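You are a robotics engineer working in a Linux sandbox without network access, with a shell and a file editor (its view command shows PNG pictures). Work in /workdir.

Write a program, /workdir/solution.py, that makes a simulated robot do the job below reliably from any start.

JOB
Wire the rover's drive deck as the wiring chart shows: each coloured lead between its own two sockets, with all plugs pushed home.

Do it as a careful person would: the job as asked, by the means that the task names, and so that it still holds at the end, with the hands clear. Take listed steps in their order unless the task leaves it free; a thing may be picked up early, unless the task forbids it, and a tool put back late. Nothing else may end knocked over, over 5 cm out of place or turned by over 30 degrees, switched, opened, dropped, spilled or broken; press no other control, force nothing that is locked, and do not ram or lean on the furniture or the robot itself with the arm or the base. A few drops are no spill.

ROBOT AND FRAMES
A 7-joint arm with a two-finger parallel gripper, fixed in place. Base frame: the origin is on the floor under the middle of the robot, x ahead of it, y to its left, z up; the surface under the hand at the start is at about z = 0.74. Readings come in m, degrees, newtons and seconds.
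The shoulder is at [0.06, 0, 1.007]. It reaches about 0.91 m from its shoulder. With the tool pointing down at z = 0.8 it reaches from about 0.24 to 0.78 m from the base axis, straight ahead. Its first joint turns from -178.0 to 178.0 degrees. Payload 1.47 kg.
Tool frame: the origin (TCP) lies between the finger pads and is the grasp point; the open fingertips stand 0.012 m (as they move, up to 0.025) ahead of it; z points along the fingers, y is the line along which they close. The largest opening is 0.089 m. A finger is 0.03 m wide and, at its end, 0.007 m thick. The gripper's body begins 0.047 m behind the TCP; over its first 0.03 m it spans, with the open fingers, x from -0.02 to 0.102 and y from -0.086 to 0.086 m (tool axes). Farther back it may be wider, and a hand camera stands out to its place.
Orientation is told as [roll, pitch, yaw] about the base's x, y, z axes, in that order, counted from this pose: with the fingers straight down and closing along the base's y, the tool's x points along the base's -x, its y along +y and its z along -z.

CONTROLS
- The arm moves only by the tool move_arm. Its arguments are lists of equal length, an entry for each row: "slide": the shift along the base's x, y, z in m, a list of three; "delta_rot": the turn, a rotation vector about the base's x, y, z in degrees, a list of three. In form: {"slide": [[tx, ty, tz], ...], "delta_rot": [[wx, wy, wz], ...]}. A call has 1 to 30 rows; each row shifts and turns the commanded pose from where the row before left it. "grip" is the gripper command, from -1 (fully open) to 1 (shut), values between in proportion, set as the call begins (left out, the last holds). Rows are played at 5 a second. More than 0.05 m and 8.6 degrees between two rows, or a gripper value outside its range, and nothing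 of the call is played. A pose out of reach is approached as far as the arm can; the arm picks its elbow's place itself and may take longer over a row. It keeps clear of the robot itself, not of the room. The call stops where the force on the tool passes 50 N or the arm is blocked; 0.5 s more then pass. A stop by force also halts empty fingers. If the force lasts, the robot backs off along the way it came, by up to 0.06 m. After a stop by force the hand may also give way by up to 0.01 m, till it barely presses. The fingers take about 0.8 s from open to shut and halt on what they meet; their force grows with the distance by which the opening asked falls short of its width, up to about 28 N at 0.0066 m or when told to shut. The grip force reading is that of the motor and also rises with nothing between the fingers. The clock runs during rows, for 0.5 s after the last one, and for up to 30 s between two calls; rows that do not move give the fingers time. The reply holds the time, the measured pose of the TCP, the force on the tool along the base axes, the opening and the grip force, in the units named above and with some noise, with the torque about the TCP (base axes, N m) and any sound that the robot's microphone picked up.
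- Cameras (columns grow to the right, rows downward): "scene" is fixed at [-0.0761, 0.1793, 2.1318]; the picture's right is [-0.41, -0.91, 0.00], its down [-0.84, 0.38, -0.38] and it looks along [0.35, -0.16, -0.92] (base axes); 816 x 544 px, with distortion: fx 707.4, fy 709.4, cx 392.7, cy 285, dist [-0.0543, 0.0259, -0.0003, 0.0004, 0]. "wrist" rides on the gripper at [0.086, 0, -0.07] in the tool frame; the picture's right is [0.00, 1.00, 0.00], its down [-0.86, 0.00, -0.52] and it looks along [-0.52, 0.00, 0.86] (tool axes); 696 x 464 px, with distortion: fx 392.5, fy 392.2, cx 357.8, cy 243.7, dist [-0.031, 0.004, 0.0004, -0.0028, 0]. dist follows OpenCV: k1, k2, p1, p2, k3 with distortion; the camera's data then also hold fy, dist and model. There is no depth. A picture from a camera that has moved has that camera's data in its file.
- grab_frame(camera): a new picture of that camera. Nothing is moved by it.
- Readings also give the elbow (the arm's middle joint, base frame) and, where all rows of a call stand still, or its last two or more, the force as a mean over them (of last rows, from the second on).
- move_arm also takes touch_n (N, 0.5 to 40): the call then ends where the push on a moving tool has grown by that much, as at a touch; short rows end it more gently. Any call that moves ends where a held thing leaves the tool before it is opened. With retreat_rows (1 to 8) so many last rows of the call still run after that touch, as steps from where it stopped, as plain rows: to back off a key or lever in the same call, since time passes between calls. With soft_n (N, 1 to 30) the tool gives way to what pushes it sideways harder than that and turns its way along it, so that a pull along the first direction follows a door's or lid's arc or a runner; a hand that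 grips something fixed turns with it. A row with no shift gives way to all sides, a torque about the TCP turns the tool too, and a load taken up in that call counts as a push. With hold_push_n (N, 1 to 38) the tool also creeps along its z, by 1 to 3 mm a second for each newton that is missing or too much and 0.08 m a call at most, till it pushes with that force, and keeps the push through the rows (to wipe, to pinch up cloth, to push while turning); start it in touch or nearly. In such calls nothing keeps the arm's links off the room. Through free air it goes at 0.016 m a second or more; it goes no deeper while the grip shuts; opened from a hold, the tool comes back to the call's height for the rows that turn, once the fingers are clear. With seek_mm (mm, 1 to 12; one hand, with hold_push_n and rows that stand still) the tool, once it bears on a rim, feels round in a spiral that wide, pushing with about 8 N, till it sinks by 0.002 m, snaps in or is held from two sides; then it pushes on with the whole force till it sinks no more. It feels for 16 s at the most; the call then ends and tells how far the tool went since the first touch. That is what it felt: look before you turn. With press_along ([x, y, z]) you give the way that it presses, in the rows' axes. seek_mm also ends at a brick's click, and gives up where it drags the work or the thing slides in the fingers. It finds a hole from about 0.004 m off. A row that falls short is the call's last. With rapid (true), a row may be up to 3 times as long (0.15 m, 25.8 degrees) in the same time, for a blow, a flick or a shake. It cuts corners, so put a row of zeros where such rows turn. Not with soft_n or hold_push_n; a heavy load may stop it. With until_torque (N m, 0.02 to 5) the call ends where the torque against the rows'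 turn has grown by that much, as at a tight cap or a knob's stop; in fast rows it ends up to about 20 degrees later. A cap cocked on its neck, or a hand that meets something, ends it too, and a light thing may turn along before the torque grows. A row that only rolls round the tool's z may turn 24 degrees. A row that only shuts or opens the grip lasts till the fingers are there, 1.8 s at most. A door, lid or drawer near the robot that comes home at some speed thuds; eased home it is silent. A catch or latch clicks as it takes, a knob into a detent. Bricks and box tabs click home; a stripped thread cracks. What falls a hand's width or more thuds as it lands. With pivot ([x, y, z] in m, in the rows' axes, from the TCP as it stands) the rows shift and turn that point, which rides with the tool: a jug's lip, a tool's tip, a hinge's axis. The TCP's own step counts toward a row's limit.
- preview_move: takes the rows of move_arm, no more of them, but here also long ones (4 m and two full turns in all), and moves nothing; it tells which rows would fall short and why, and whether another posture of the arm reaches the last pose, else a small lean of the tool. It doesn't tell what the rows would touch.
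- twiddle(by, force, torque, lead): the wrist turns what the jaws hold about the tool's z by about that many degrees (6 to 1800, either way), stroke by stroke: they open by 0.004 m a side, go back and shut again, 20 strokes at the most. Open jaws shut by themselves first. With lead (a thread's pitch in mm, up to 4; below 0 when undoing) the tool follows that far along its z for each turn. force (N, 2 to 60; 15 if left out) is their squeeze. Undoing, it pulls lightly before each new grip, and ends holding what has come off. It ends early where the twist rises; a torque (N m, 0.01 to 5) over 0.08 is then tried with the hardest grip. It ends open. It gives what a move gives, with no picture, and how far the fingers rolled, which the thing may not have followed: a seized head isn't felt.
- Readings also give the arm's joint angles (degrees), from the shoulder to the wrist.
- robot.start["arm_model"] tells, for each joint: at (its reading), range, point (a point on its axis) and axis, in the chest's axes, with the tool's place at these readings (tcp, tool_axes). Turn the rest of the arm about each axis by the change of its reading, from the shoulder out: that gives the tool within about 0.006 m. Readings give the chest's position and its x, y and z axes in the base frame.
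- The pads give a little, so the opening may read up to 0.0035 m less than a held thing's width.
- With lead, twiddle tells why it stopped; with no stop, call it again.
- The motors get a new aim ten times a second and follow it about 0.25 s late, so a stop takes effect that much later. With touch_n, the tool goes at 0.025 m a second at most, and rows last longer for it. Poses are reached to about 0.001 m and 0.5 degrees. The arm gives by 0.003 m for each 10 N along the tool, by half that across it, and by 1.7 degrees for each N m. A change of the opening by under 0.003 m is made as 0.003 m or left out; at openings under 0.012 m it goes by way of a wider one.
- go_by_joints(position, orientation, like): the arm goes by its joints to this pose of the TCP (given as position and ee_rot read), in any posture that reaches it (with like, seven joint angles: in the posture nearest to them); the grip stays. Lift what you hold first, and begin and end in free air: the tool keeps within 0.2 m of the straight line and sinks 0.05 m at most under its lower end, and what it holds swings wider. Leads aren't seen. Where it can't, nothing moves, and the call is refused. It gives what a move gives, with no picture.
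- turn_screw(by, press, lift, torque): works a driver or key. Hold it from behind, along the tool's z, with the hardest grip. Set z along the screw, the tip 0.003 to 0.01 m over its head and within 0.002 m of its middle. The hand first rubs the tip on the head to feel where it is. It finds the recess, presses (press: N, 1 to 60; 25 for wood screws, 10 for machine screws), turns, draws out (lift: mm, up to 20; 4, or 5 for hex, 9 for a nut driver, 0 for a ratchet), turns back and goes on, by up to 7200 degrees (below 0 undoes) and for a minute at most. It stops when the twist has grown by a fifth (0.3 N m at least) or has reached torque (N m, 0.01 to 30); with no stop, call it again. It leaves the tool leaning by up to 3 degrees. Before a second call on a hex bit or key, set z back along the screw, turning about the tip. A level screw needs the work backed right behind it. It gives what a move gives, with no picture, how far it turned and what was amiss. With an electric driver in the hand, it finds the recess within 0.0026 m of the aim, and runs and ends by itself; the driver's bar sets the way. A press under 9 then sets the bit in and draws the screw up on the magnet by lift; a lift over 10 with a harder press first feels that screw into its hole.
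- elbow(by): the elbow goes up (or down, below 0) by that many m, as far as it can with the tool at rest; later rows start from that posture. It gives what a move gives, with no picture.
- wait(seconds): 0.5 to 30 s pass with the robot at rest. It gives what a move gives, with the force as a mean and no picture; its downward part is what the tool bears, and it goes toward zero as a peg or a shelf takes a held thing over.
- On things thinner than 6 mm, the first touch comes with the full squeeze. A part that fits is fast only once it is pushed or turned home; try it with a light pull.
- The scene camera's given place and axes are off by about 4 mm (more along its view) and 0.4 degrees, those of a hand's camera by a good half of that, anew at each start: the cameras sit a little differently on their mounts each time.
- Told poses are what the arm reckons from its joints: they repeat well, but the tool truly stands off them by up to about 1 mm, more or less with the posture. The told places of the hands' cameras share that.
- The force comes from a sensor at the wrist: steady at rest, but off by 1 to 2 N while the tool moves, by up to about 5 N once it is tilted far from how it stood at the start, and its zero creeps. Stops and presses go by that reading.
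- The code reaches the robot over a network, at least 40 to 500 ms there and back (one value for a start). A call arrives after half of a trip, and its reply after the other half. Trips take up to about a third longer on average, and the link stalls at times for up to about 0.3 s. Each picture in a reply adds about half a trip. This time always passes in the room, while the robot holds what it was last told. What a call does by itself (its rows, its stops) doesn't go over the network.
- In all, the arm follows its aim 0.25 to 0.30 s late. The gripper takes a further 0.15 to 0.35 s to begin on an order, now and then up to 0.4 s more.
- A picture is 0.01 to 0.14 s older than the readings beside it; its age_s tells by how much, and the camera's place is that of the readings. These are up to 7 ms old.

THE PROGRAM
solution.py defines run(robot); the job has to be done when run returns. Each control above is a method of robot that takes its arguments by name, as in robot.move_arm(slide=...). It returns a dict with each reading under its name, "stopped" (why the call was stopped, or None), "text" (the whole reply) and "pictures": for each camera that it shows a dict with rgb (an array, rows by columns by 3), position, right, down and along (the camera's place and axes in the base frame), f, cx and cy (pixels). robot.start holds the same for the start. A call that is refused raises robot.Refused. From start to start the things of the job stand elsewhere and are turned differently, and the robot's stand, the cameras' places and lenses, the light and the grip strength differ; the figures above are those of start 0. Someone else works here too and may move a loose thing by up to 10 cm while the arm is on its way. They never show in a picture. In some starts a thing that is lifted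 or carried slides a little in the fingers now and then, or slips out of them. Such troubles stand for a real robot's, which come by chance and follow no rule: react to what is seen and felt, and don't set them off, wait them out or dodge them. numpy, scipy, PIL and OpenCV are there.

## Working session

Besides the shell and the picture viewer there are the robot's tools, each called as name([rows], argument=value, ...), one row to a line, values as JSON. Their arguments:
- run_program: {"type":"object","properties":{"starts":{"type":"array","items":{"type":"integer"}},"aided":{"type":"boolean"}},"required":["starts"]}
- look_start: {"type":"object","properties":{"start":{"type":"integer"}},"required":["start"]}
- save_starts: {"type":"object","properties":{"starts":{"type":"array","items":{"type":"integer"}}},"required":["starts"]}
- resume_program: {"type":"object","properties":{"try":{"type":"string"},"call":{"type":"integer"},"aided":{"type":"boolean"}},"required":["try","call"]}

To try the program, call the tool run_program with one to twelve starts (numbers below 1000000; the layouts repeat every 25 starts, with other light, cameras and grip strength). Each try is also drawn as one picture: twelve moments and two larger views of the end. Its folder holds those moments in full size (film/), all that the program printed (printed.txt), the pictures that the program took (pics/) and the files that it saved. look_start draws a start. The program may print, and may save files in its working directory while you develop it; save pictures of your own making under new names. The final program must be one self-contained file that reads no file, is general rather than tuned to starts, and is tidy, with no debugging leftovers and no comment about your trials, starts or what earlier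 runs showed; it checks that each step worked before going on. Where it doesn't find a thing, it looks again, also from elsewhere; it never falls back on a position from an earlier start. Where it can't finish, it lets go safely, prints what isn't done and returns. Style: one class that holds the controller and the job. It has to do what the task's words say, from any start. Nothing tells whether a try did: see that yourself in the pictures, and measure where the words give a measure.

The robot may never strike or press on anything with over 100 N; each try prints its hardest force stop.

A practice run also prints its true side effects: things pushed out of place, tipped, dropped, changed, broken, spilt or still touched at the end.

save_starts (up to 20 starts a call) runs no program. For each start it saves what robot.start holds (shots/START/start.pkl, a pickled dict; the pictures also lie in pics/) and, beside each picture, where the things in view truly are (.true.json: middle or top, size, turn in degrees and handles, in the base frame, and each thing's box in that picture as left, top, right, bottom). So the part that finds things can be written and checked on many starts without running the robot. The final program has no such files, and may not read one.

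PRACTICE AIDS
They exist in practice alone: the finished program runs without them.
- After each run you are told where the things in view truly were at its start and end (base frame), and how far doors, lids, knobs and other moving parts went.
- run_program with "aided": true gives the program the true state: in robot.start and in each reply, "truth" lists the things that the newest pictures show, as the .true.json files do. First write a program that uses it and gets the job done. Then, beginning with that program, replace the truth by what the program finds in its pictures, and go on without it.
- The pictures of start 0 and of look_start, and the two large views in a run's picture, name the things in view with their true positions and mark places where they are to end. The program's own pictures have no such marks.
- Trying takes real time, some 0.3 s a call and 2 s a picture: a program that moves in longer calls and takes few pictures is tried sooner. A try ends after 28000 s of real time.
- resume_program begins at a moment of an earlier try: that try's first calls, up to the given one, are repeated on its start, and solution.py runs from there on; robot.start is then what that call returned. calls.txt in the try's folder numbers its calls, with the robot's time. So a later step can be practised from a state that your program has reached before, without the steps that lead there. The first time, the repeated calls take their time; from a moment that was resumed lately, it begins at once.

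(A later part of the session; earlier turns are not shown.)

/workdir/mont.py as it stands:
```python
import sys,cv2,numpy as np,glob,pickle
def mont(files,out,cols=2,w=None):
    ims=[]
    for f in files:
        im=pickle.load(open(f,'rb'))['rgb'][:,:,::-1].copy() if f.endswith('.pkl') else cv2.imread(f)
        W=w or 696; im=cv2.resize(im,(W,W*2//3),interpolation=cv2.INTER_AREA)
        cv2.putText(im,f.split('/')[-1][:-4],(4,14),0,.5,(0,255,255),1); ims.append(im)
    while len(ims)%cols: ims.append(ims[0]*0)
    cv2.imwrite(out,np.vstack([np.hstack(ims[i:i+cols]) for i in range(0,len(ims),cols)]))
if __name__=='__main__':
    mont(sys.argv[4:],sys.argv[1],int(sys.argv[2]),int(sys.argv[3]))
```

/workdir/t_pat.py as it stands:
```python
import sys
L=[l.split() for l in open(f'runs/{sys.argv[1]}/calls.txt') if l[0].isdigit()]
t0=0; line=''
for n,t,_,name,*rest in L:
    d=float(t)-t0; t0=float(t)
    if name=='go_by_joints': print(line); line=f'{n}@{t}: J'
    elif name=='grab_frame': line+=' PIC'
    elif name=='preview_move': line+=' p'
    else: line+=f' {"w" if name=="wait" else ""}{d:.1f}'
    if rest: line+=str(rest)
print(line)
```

View /workdir/v/c.png

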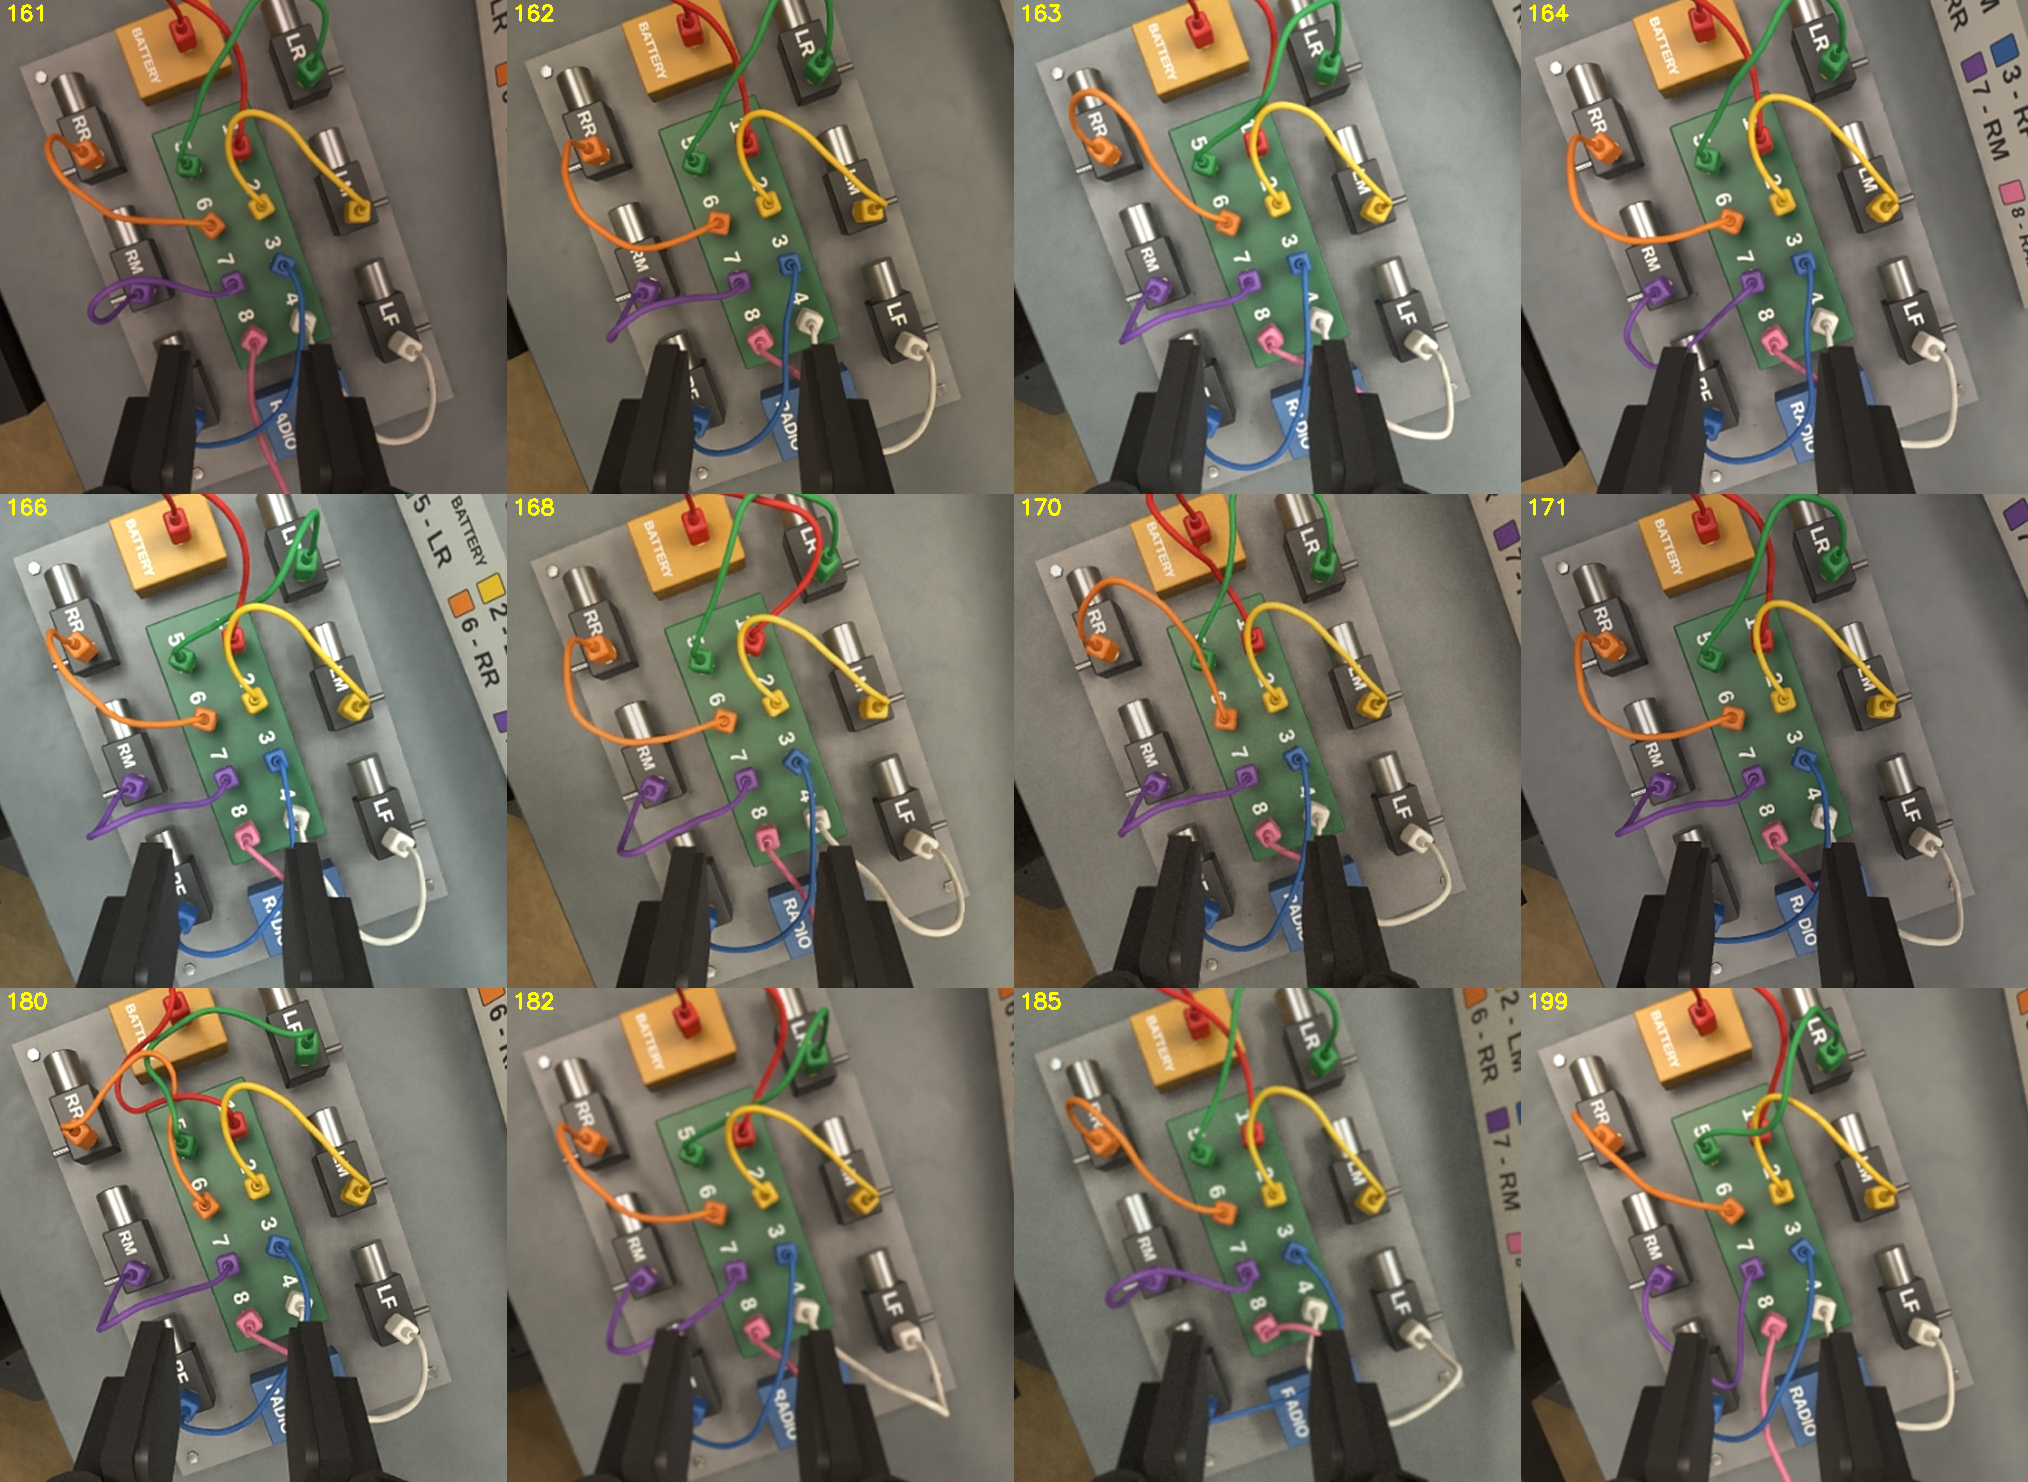

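View /workdir/runs/045_start170/film.png

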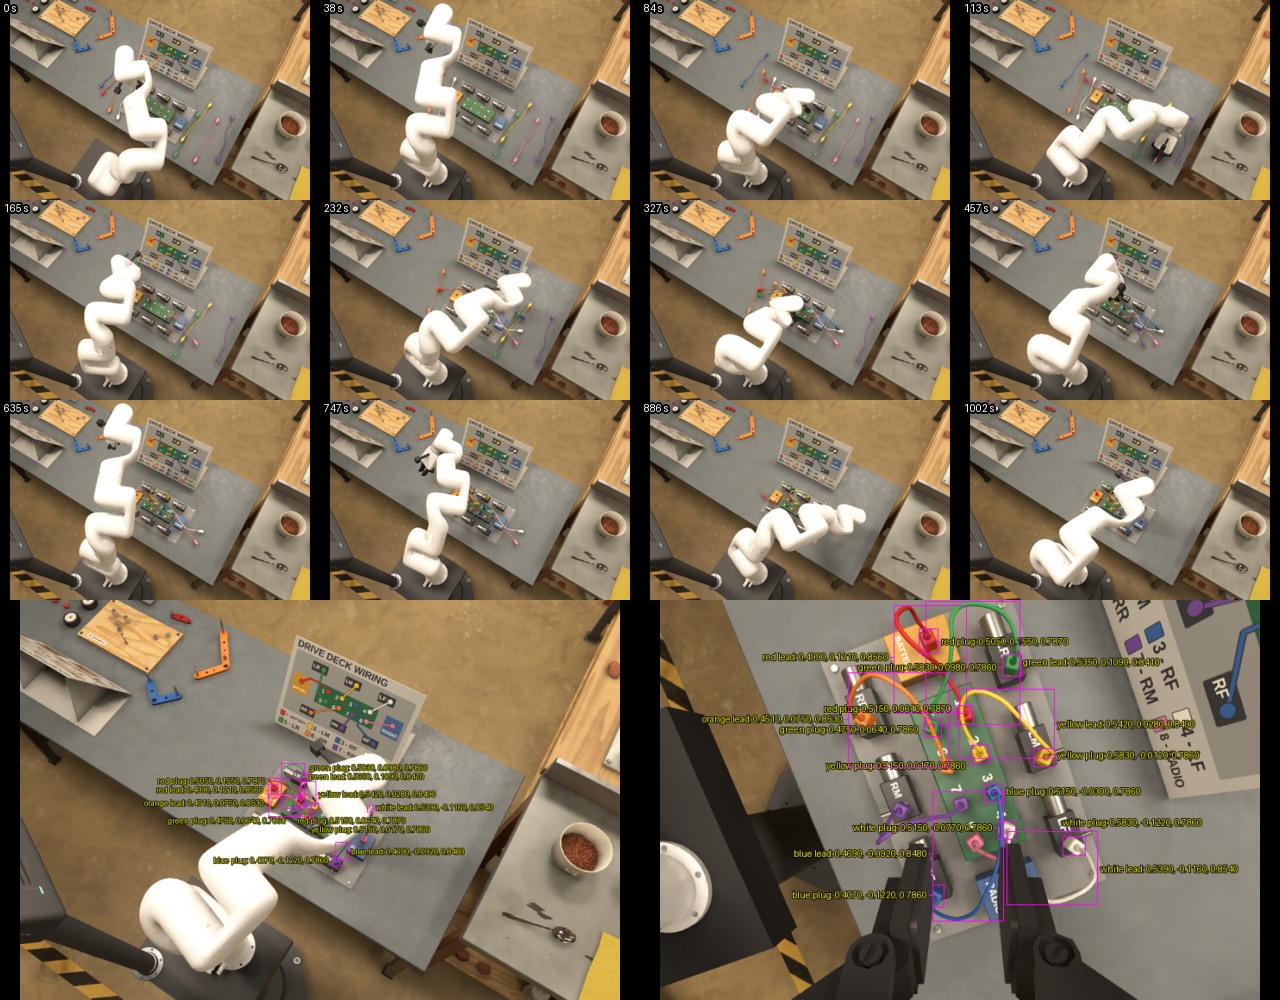

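```bash
cd /workdir; for s in 164 166 168 170 171 180 182 185 199; do echo "== $s"; python3 t_pat.py 045_start$s | awk '{n=gsub(/PIC/,"PIC"); if (NR>4 && n!=4 && n!=1 || NF>38) print}' | cut -c1-420; done; cmp solution.py old/final_c.py && echo "solution.py is the file that was run"; cmp solution.py runs/045_start170/solution.py && echo same-as-run
```

```text
== 164
354@701.5: J PIC p 3.1 PIC p 1.9 PIC p 1.5 2.3 1.7 1.4 1.9 1.7 1.7 1.2 p 4.7 PIC 1.5 1.7 7.4 1.7 1.5 1.3 1.4 2.3 1.7 1.9 1.3 1.5 2.3 1.7 2.2 1.5 6.1 1.7
== 166
76@129.1: J PIC p p p 3.9 PIC p 1.6 PIC p 1.4 PIC p 1.2 2.0 1.5 1.0 p 7.5 3.0 PIC 1.1 1.4 6.7 2.0 1.4 1.8 1.2 1.9
376@648.1: J PIC p 2.6 PIC p 1.6 PIC p p 1.5 2.0 1.8 2.7 1.3 p 2.8 PIC p 1.6 PIC p 1.4 2.0 3.6 3.8 1.6 1.9
== 168
225@403.7: J PIC p p p 3.9 PIC p 2.4 PIC p 1.4 2.1 1.2 2.7 1.0 1.5 2.4
304@537.5: J PIC p 2.4 PIC p 1.6 PIC p p 1.5 1.6 2.0 2.8 1.3 p 2.3 PIC p 1.6 PIC p 1.3 2.1 1.2 1.1 p 4.3 PIC 1.2 1.5 6.3 1.4 1.3 1.0 1.5 2.2 1.4 1.7 1.3 5.7 1.4
511@871.6: J PIC 2.9 PIC
== 170
77@150.8: J PIC p p p 4.7 PIC p 1.9 PIC p 2.3 PIC p 1.4 2.1 1.6 1.1 p 7.3 3.5 PIC 1.3 1.6 4.7 2.1 1.6 1.8 1.3 2.0
351@634.9: J PIC p 2.9 PIC p 1.7 PIC p p 1.3 2.3 2.0 2.8 1.4 p 2.7 PIC p 1.8 PIC p p 1.5 2.4 1.9 2.9 1.3 p 2.7 PIC p 1.8 PIC p 1.4 2.1 1.8 1.1 p 4.6 PIC 1.3 1.6 17.1 1.9 2.2 2.1 1.3 2.2 2.1 1.5 1.6 1.5 1.8 4.4 p 3.6 2.1 1.3 1.4 2.2
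== 171
77@145.0: J PIC p p p 4.1 PIC p 1.7 PIC p 1.5 PIC p 1.3 2.1 1.3 1.2 p 6.7 3.1 PIC 1.2 1.5 7.6 2.1 1.5 1.7 1.3 1.9
== 180
310@539.6: J PIC p 2.4 PIC p 1.7 PIC p p 1.5 1.8 1.8 2.8 1.2 p 2.4 PIC p 1.7 PIC p 1.3 2.0 1.4 1.0 p 4.0 PIC 1.1 1.4 7.3 2.0 1.4 1.6 1.2 5.8 1.4
377@646.1: J PIC p 2.6 PIC p 1.7 PIC p p 1.4 2.2 1.8 2.8 1.4 p 2.6 PIC p 1.8 PIC p p 1.2 2.2 1.8 2.7 1.2 p 2.6 PIC p 1.7 PIC p 1.2 2.1 3.4 4.0 1.8 5.7 1.6
419@705.0: J PIC p 2.2 PIC p 1.6 PIC p 1.2 2.0 3.4 4.0 1.6 1.9
== 182
78@146.2: J PIC p p p 4.4 PIC p 1.8 PIC p 1.5 2.2 1.6 1.2 2.6
138@264.0: J PIC p p p 4.4 PIC p 1.9 PIC p 1.6 2.2 2.1 1.2 2.5
369@736.0: J PIC p 2.6 PIC p 1.6 PIC p p 1.6 2.0 2.0 3.0 1.4 p 2.6 PIC p 1.9 PIC p p 1.4 2.0 2.1 2.9 1.4 p 2.7 PIC p 1.8 PIC p 1.4 2.2 3.4 4.5 1.8 2.0
444@861.1: J PIC p 3.4 PIC p 1.8 PIC p 1.4 2.2 1.6 1.5 1.8 1.4 1.9 1.3 p 3.9 PIC 1.4 1.5 7.3 1.8 3.8 p 1.8 PIC 1.4 1.6 13.4 2.3 2.2 1.6 1.9 1.4 5.6 1.6
== 185
338@645.8: J PIC p 2.4 PIC p 1.7 PIC p p 1.4 2.1 2.0 2.9 1.4 p 2.8 PIC p 1.7 PIC p p 1.6 2.3 2.0 2.9 1.3 p 2.8 PIC p 1.8 PIC p 1.4 2.1 1.6 1.1 p 4.0 PIC 1.3 1.6 7.4 1.5 1.4 1.2 1.3 2.2 1.5 1.8 1.4 5.9 1.5
418@775.8: J PIC p 4.0 PIC p 2.3 PIC p 2.6 PIC p 1.4 2.2 1.6 1.2 p 3.7 PIC 1.3 1.6 17.5 2.0 2.1 1.6 1.8 1.3 5.8 1.6
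451@851.9: J PIC p 3.3 PIC 2.2
461@870.1: J PIC p 3.4 PIC 2.2
471@888.3: J PIC p 3.5 PIC p 4.2 2.5 1.6 2.2 1.1 4.2 1.7
== 199
259@442.6: J PIC p 2.9 PIC p 1.6 PIC p p 1.2 1.6 1.8 2.8 1.4 p 2.3 PIC p 1.6 PIC p 1.2 2.0 1.4 1.0 p 6.6 2.5 PIC 1.1 1.5 7.6 2.0 1.5 1.6 1.2 5.9 1.4
323@546.0: J PIC p 2.6 PIC p 2.4 PIC p p 2.0 2.0 1.4 2.7 1.2 p 2.6 PIC p 1.6 PIC p p 1.4 2.0 1.6 2.7 1.6 p 2.6 PIC p 1.6 PIC p 1.2 2.0 1.4 1.2 p 3.2 PIC 1.1 1.4 8.1 1.5 1.2 1.0 1.6 2.0 1.5 1.6 1.2 4.4 4.0 4.5 1.7
solution.py is the file that was run
same-as-run
```

```bash
cd /workdir; for s in 170 182 185; do echo == $s; python3 t_pat.py 045_start$s | cut -c1-230; done; ls runs/045_start182/pics/*wrist.png | sed 's/.*\///' | head -40 | tr '\n' ' '; echo; ls runs/045_start185/pics/*wrist.png | sed 's/.*\///' | tail -24 | tr '\n' ' '
```

```text
== 170

1@3.3: J PIC 2.0 PIC 2.9 PIC 3.2 PIC 4.1 PIC 4.2 PIC 3.0 PIC 2.2
16@28.6: J PIC
18@32.5: J PIC
20@37.8: J PIC p p p 4.4 PIC p 1.8 PIC p 1.4 2.1 1.3 1.3 p 6.8 2.7 PIC 1.3 1.6 17.5 2.0 2.1 2.2 1.5 1.8 1.4 2.0
49@99.2: J PIC p p p 5.1 PIC p 1.8 PIC p 1.4 2.1 1.4 1.1 p 6.8 6.7 2.0 PIC 1.3 1.5 4.8 2.1 1.6 1.8 1.3 2.0
77@150.8: J PIC p p p 4.7 PIC p 1.9 PIC p 2.3 PIC p 1.4 2.1 1.6 1.1 p 7.3 3.5 PIC 1.3 1.6 4.7 2.1 1.6 1.8 1.3 2.0
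107@207.8: J PIC p p p 4.3 PIC p 2.6 PIC p 2.1 2.1 1.4 1.2 p 6.8 2.8 PIC 1.3 1.6 4.2 2.1 1.6 1.8 1.3 1.9
134@254.6: J PIC p p p 4.1 PIC p 1.7 PIC p 1.4 2.1 1.6 1.1 p 7.2 3.2 PIC 1.3 1.6 5.2 2.2 1.5 1.8 1.3 2.1
161@300.2: J PIC p p p 4.3 PIC p 1.7 PIC p 1.5 2.1 1.5 1.2 p 6.7 4.0 PIC 1.3 1.5 8.7 1.5 1.5 1.2 1.4 2.1 1.5 1.8 1.3 2.1
192@357.8: J PIC p p p 4.8 PIC p 1.9 PIC p 1.3 2.2 1.3 1.2 p 6.7 6.7 2.2 PIC 1.3 1.5 4.6 2.2 1.5 1.8 1.3 2.0
220@409.0: J PIC p p p 5.3 PIC p 1.9 PIC p 1.4 2.1 1.3 1.3 p 6.9 2.3 PIC 1.3 1.5 2.3 1.7 2.0 1.7 2.1 2.2 1.5 1.8 1.3 2.0
251@460.8: J PIC p 2.9 PIC p 1.8 PIC p 1.4 2.1 1.6 1.1 p 3.4 PIC 1.3 1.6 4.2 2.2 1.5 1.8 1.3 6.0 1.5
276@504.0: J PIC p 2.3 PIC p 1.5 PIC p 1.3 2.2 1.3 1.1 p 4.9 PIC 1.3 1.5 4.7 2.2 1.5 2.0 1.3 5.9 1.5
301@547.4: J PIC p 3.0 PIC p 1.5 PIC p 1.4 2.1 1.5 1.2 p 3.1 PIC 1.3 1.5 5.3 2.3 1.5 1.8 1.3 5.8 1.5
326@591.3: J PIC p 2.6 PIC p 1.7 PIC p 1.4 2.1 1.3 1.2 p 4.0 PIC 1.3 1.5 4.7 2.2 1.5 1.8 1.3 6.0 1.5
351@634.9: J PIC p 2.9 PIC p 1.7 PIC p p 1.3 2.3 2.0 2.8 1.4 p 2.7 PIC p 1.8 PIC p p 1.5 2.4 1.9 2.9 1.3 p 2.7 PIC p 1.8 PIC p 1.4 2.1 1.8 1.1 p 4.6 PIC 1.3 1.6 17.1 1.9 2.2 2.1 1.3 2.2 2.1 1.5 1.6 1.5 1.8 4.4 p 3.6 2.1 1.3 1.4 2.
413@742.6: J PIC p 3.7 PIC p 1.7 PIC p 1.4 2.1 1.6 1.1 p 6.7 1.6 PIC 1.3 1.5 13.5 1.4 2.2 2.1 1.7 1.7 1.4 5.8 1.5
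441@802.1: J PIC p 3.3 PIC p 2.5 PIC p 1.3 2.2 1.5 1.1 p 3.5 PIC 1.5 1.5 7.8 2.1 1.5 1.8 1.3 5.9 2.3
466@851.8: J PIC p 2.7 PIC p 1.8 PIC p 1.3 2.2 1.5 1.2 p 4.5 PIC 1.3 1.6 13.3 1.6 1.6 1.2 1.3 2.3 1.7 1.7 1.3 5.8 1.7
495@909.9: J PIC p 2.8 PIC p 1.9 PIC p 1.4 2.1 1.5 1.2 p 3.3 PIC 1.3 1.5 2.2 16.9 1.7 3.0 1.5 1.8 16.9 1.9 2.1 1.6 1.7 1.4 6.5 1.5
527@995.2: J PIC
529@998.3: J PIC
531@1001.4: J PIC
== 182

1@3.9: J PIC 2.0 PIC 2.9 PIC 3.2 PIC 4.3 PIC 4.2 PIC 3.2 PIC 2.2
16@30.8: J PIC
18@34.8: J PIC
20@40.9: J PIC p p p 4.2 PIC p 2.6 PIC p 2.2 2.2 1.7 1.2 p 7.0 3.0 PIC 1.4 1.6 8.5 2.2 1.7 1.9 1.4 2.0
47@93.0: J PIC p p p 4.4 PIC p 1.8 PIC p 1.4 2.2 1.5 1.3 p 6.8 2.8 PIC 1.5 1.6 4.8 1.6 1.4 1.2 1.6 2.2 1.7 1.8 1.4 2.0
78@146.2: J PIC p p p 4.4 PIC p 1.8 PIC p 1.5 2.2 1.6 1.2 2.6
94@172.4: J p 7.6 1.4 PIC 1.4 1.6 6.1 2.3 1.6 1.8 1.4 2.1
107@203.9: J PIC p p p 4.2 PIC p 1.9 PIC p 1.4 2.2 1.6 1.3 p 7.2 4.2 PIC 1.5 1.6 8.7 1.6 1.4 1.3 1.4 2.2 1.6 1.9 1.4 2.0
138@264.0: J PIC p p p 4.4 PIC p 1.9 PIC p 1.6 2.2 2.1 1.2 2.5
154@285.9: J p 7.0 1.4 PIC 1.4 1.6 6.2 2.2 1.6 2.0 1.5 2.2
167@316.1: J PIC
169@320.4: J PIC p 5.2 PIC p 2.1 PIC p 1.4 2.2 1.6 1.3 p 7.4 3.5 PIC 1.4 1.6 10.2 2.3 1.6 1.8 1.5 2.0
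194@374.1: J PIC p p p 5.5 PIC p 2.6 PIC p 2.2 2.3 1.4 1.4 p 7.0 3.8 PIC 1.4 1.6 6.3 1.6 1.4 1.2 1.5 2.2 1.6 1.8 1.5 2.8
225@433.8: J PIC p p p 4.4 PIC p 1.8 PIC p 2.1 2.2 1.7 1.3 p 6.8 2.9 PIC 1.4 1.6 2.3 1.8 2.5 2.0 3.5 2.2 1.6 1.9 1.4 2.0
256@490.0: J PIC p 2.8 PIC p 1.8 PIC p 1.4 2.2 1.5 1.2 p 3.9 PIC 1.4 1.7 17.6 2.0 2.3 1.6 2.1 1.4 6.0 1.6
282@551.5: J PIC p 2.7 PIC p 2.3 PIC p 1.6 2.2 2.4 1.2 p 5.5 PIC 1.4 1.6 4.9 1.7 1.4 1.2 1.4 2.2 1.7 1.8 1.4 5.9 1.6
311@606.5: J PIC p 3.2 PIC p 2.4 PIC p 1.4 2.2 1.7 1.8 3.1 1.4 1.9 1.2 p 3.6 PIC 1.5 1.6 11.8 2.2 1.7 1.6 1.4 5.8 1.6
340@667.7: J PIC p 2.4 PIC p 2.6 PIC p 1.5 2.9 1.6 1.3 p 4.0 PIC 1.5 1.6 17.6 2.1 2.2 1.4 2.2 2.2 1.6 1.9 1.4 6.0 1.6
369@736.0: J PIC p 2.6 PIC p 1.6 PIC p p 1.6 2.0 2.0 3.0 1.4 p 2.6 PIC p 1.9 PIC p p 1.4 2.0 2.1 2.9 1.4 p 2.7 PIC p 1.8 PIC p 1.4 2.2 3.4 4.5 1.8 2.0
410@795.8: J PIC p 2.4 PIC p 1.8 PIC p 1.4 2.3 1.6 1.2 p 3.4 PIC 1.6 1.6 2.3 1.8 2.4 1.6 1.8 9.8 1.6 1.4 1.4 1.6 2.2 1.7 1.8 1.4 6.0 1.6
444@861.1: J PIC p 3.4 PIC p 1.8 PIC p 1.4 2.2 1.6 1.5 1.8 1.4 1.9 1.3 p 3.9 PIC 1.4 1.5 7.3 1.8 3.8 p 1.8 PIC 1.4 1.6 13.4 2.3 2.2 1.6 1.9 1.4 5.6 1.6
482@944.2: J PIC p 2.6 PIC p 2.0 PIC p 1.4 2.3 1.6 1.2 p 3.2 PIC 1.4 1.6 6.8 2.3 1.6 1.8 1.4 6.0 1.6
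507@991.6: J PIC p 2.4 PIC p 2.0 PIC p 1.4 2.2 1.5 1.2 p 3.5 PIC 1.4 1.7 8.7 1.6 1.8 1.2 1.6 2.2 1.7 1.8 1.4 6.0 1.6
536@1047.1: J PIC
538@1050.8: J PIC
540@1053.8: J PIC
== 185

1@3.4: J PIC 1.7 PIC 2.9 PIC 3.2 PIC 4.1 PIC 4.2 PIC 3.0 PIC 2.2
16@28.4: J PIC
18@32.2: J PIC
20@38.0: J PIC p p p 4.5 PIC p 1.7 PIC p 1.4 2.1 1.4 1.1 p 6.7 6.8 2.4 PIC 1.3 1.6 4.4 1.5 1.4 1.2 1.3 2.2 1.6 1.8 1.3 2.2
52@93.7: J PIC p p p 4.4 PIC p 1.8 PIC p 1.3 2.2 1.6 1.2 p 6.8 3.4 PIC 1.4 1.5 5.3 2.2 1.5 2.2 1.4 1.9
79@139.9: J PIC p p p 4.1 PIC p 2.0 PIC p 1.3 2.1 1.6 1.1 p 6.9 3.6 PIC 1.4 1.5 6.0 1.5 1.4 1.1 1.6 2.1 1.6 1.7 1.4 1.9
110@196.9: J PIC
112@200.9: J PIC p 6.7 2.8 PIC p 1.8 PIC p 1.3 2.1 1.4 1.2 p 6.8 4.1 PIC 1.3 1.6 6.9 2.1 1.6 1.8 1.4 1.9
138@255.2: J PIC p p p 4.4 PIC p 1.8 PIC p 1.4 2.2 1.5 1.2 p 7.6 3.1 PIC 1.5 1.6 4.8 2.1 1.6 2.6 1.3 2.2
165@301.6: J PIC p p p 4.0 PIC p 1.7 PIC p 1.4 2.1 1.6 1.1 p 8.5 4.4 PIC 1.3 1.6 9.9 2.2 1.5 1.8 1.4 1.9
192@354.4: J PIC
194@358.9: J PIC p 7.0 2.9 PIC p 1.9 PIC p 1.4 2.1 1.4 1.1 p 7.6 3.2 PIC 1.4 1.6 2.2 1.7 2.8 1.9 5.6 2.2 1.6 2.6 1.3 2.1
224@419.4: J PIC p p p 4.3 PIC p 1.7 PIC p 1.3 2.2 1.8 1.1 p 6.8 6.7 1.4 PIC 1.3 1.5 2.2 1.8 2.1 2.2 12.9 2.1 2.2 2.2 1.5 1.9 1.3 2.0
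258@492.5: J PIC p 2.8 PIC p 2.6 PIC p 1.4 2.1 1.5 1.2 p 3.4 PIC 1.3 1.6 5.8 1.5 1.4 1.2 1.4 2.1 1.6 1.8 1.3 5.8 1.6
287@543.2: J PIC p 2.3 PIC p 1.7 PIC p 1.4 2.2 1.4 1.1 p 5.6 PIC 1.4 1.6 17.5 2.0 2.2 1.5 1.8 1.4 5.8 1.5
313@602.4: J PIC p 2.4 PIC p 2.4 PIC p 1.4 2.2 1.5 1.2 p 3.3 PIC 1.3 1.7 4.6 2.2 1.6 1.7 1.4 5.9 1.6
338@645.8: J PIC p 2.4 PIC p 1.7 PIC p p 1.4 2.1 2.0 2.9 1.4 p 2.8 PIC p 1.7 PIC p p 1.6 2.3 2.0 2.9 1.3 p 2.8 PIC p 1.8 PIC p 1.4 2.1 1.6 1.1 p 4.0 PIC 1.3 1.6 7.4 1.5 1.4 1.2 1.3 2.2 1.5 1.8 1.4 5.9 1.5
393@730.8: J PIC p 2.9 PIC p 1.7 PIC p 1.3 2.2 1.3 1.2 p 5.4 PIC 1.3 1.6 6.2 2.3 1.6 1.8 1.3 5.9 1.6
418@775.8: J PIC p 4.0 PIC p 2.3 PIC p 2.6 PIC p 1.4 2.2 1.6 1.2 p 3.7 PIC 1.3 1.6 17.5 2.0 2.1 1.6 1.8 1.3 5.8 1.6
447@843.4: J PIC
449@848.2: J PIC
451@851.9: J PIC p 3.3 PIC 2.2
457@862.3: J PIC
459@866.4: J PIC
461@870.1: J PIC p 3.4 PIC 2.2
467@880.6: J PIC
469@884.6: J PIC
471@888.3: J PIC p 3.5 PIC p 4.2 2.5 1.6 2.2 1.1 4.2 1.7
484@913.2: J p 6.6 PIC 1.3 1.6 4.4 2.2 1.6 1.7 1.4 5.9 1.6
497@945.5: J PIC p 2.7 PIC p 1.8 PIC p 1.4 2.1 1.4 1.2 p 5.4 PIC 1.3 1.5 2.2 1.8 2.1 2.4 2.1 1.6 1.8 1.1 1.4 2.1 1.7 1.7 1.4 6.0 1.5
530@1004.2: J PIC p 2.8 PIC p 1.7 PIC p 1.3 2.2 1.4 1.1 p 3.6 PIC 1.3 1.5 8.3 1.5 2.0 1.1 1.4 2.2 2.1 1.6 1.8 1.3 5.9 1.6
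560@1059.3: J PIC
562@1062.7: J PIC
564@1065.7: J PIC
000_wrist.png 002_wrist.png 005_wrist.png 007_wrist.png 010_wrist.png 012_wrist.png 015_wrist.png 017_wrist.png 021_wrist.png 024_wrist.png 027_wrist.png 033_wrist.png 036_wrist.png 048_wrist.png 062_wrist.png 068_wrist.png 071_wrist.png 082_wrist.png 099_wrist.png 104_wrist.png 108_wrist.png 121_wrist.png 133_wrist.png 138_wrist.png 141_wrist.png 152_wrist.png 168_wrist.png 173_wrist.png 177_wrist.png 189_wrist.png 200_wrist.png 202_wrist.png 205_wrist.png 209_wrist.png 219_wrist.png 230_wrist.png 235_wrist.png 239_wrist.png 248_wrist.png 264_wrist.png 
498_wrist.png 501_wrist.png 503_wrist.png 506_wrist.png 509_wrist.png 511_wrist.png 513_wrist.png 516_wrist.png 519_wrist.png 521_wrist.png 523_wrist.png 527_wrist.png 539_wrist.png 551_wrist.png 554_wrist.png 557_wrist.png 565_wrist.png 585_wrist.png 588_wrist.png 591_wrist.png 599_wrist.png 616_wrist.png 618_wrist.png 620_wrist.png 
```

```bash
cd /workdir; P=runs/045_start185/pics; python3 mont.py v/a.png 3 600 $P/498_wrist.png $P/501_wrist.png $P/503_wrist.png $P/506_wrist.png $P/527_wrist.png $P/539_wrist.png
```

```text
(no output)
```

View /workdir/v/a.png

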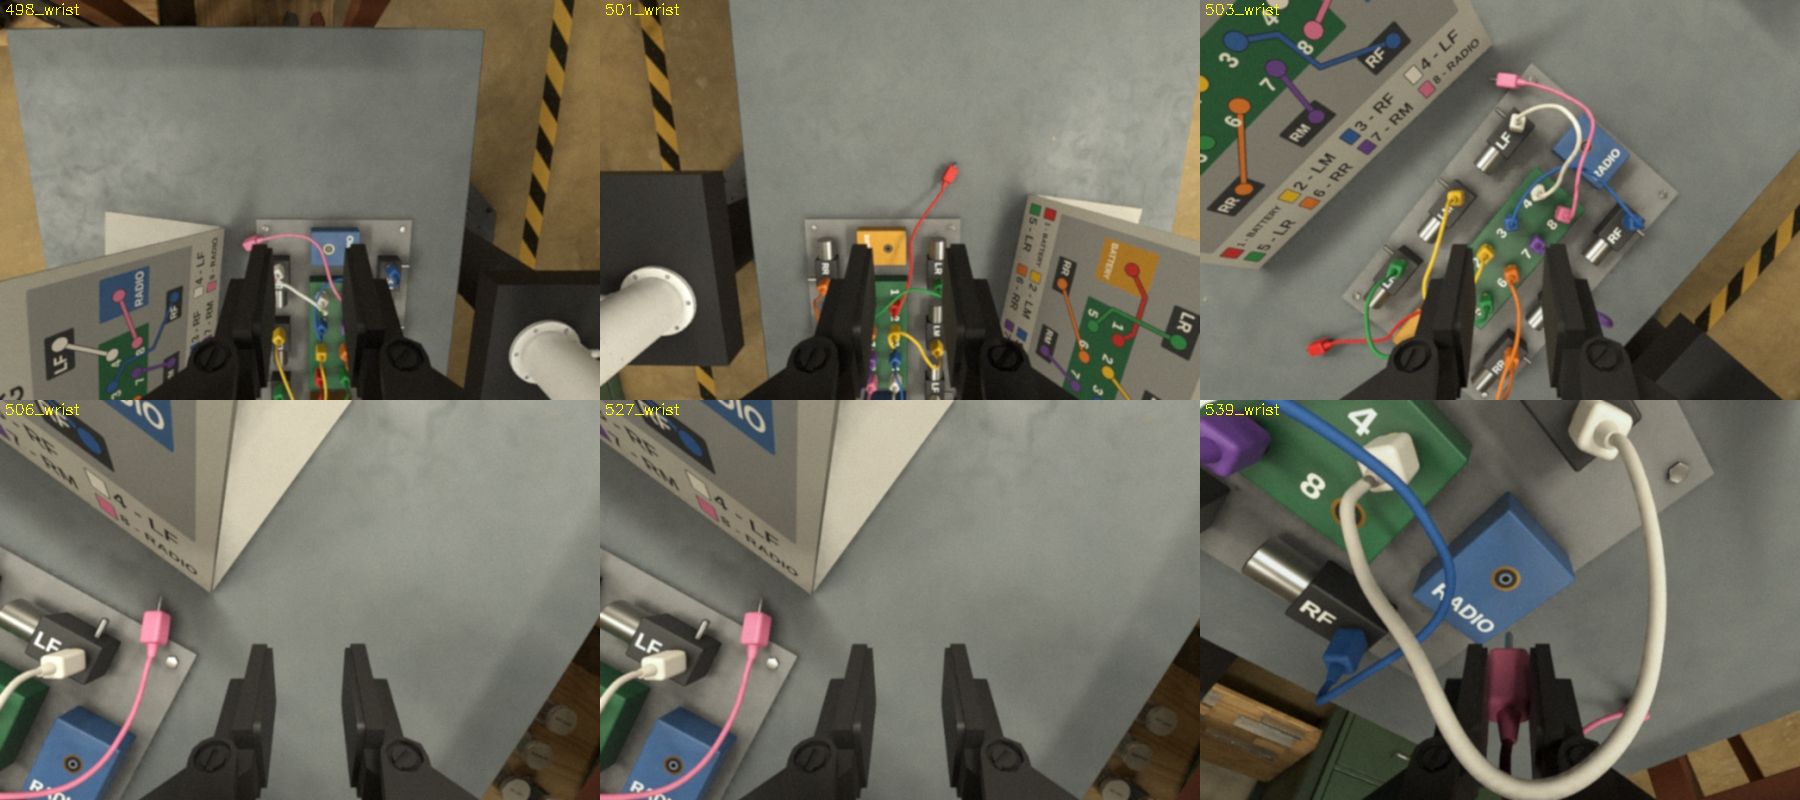

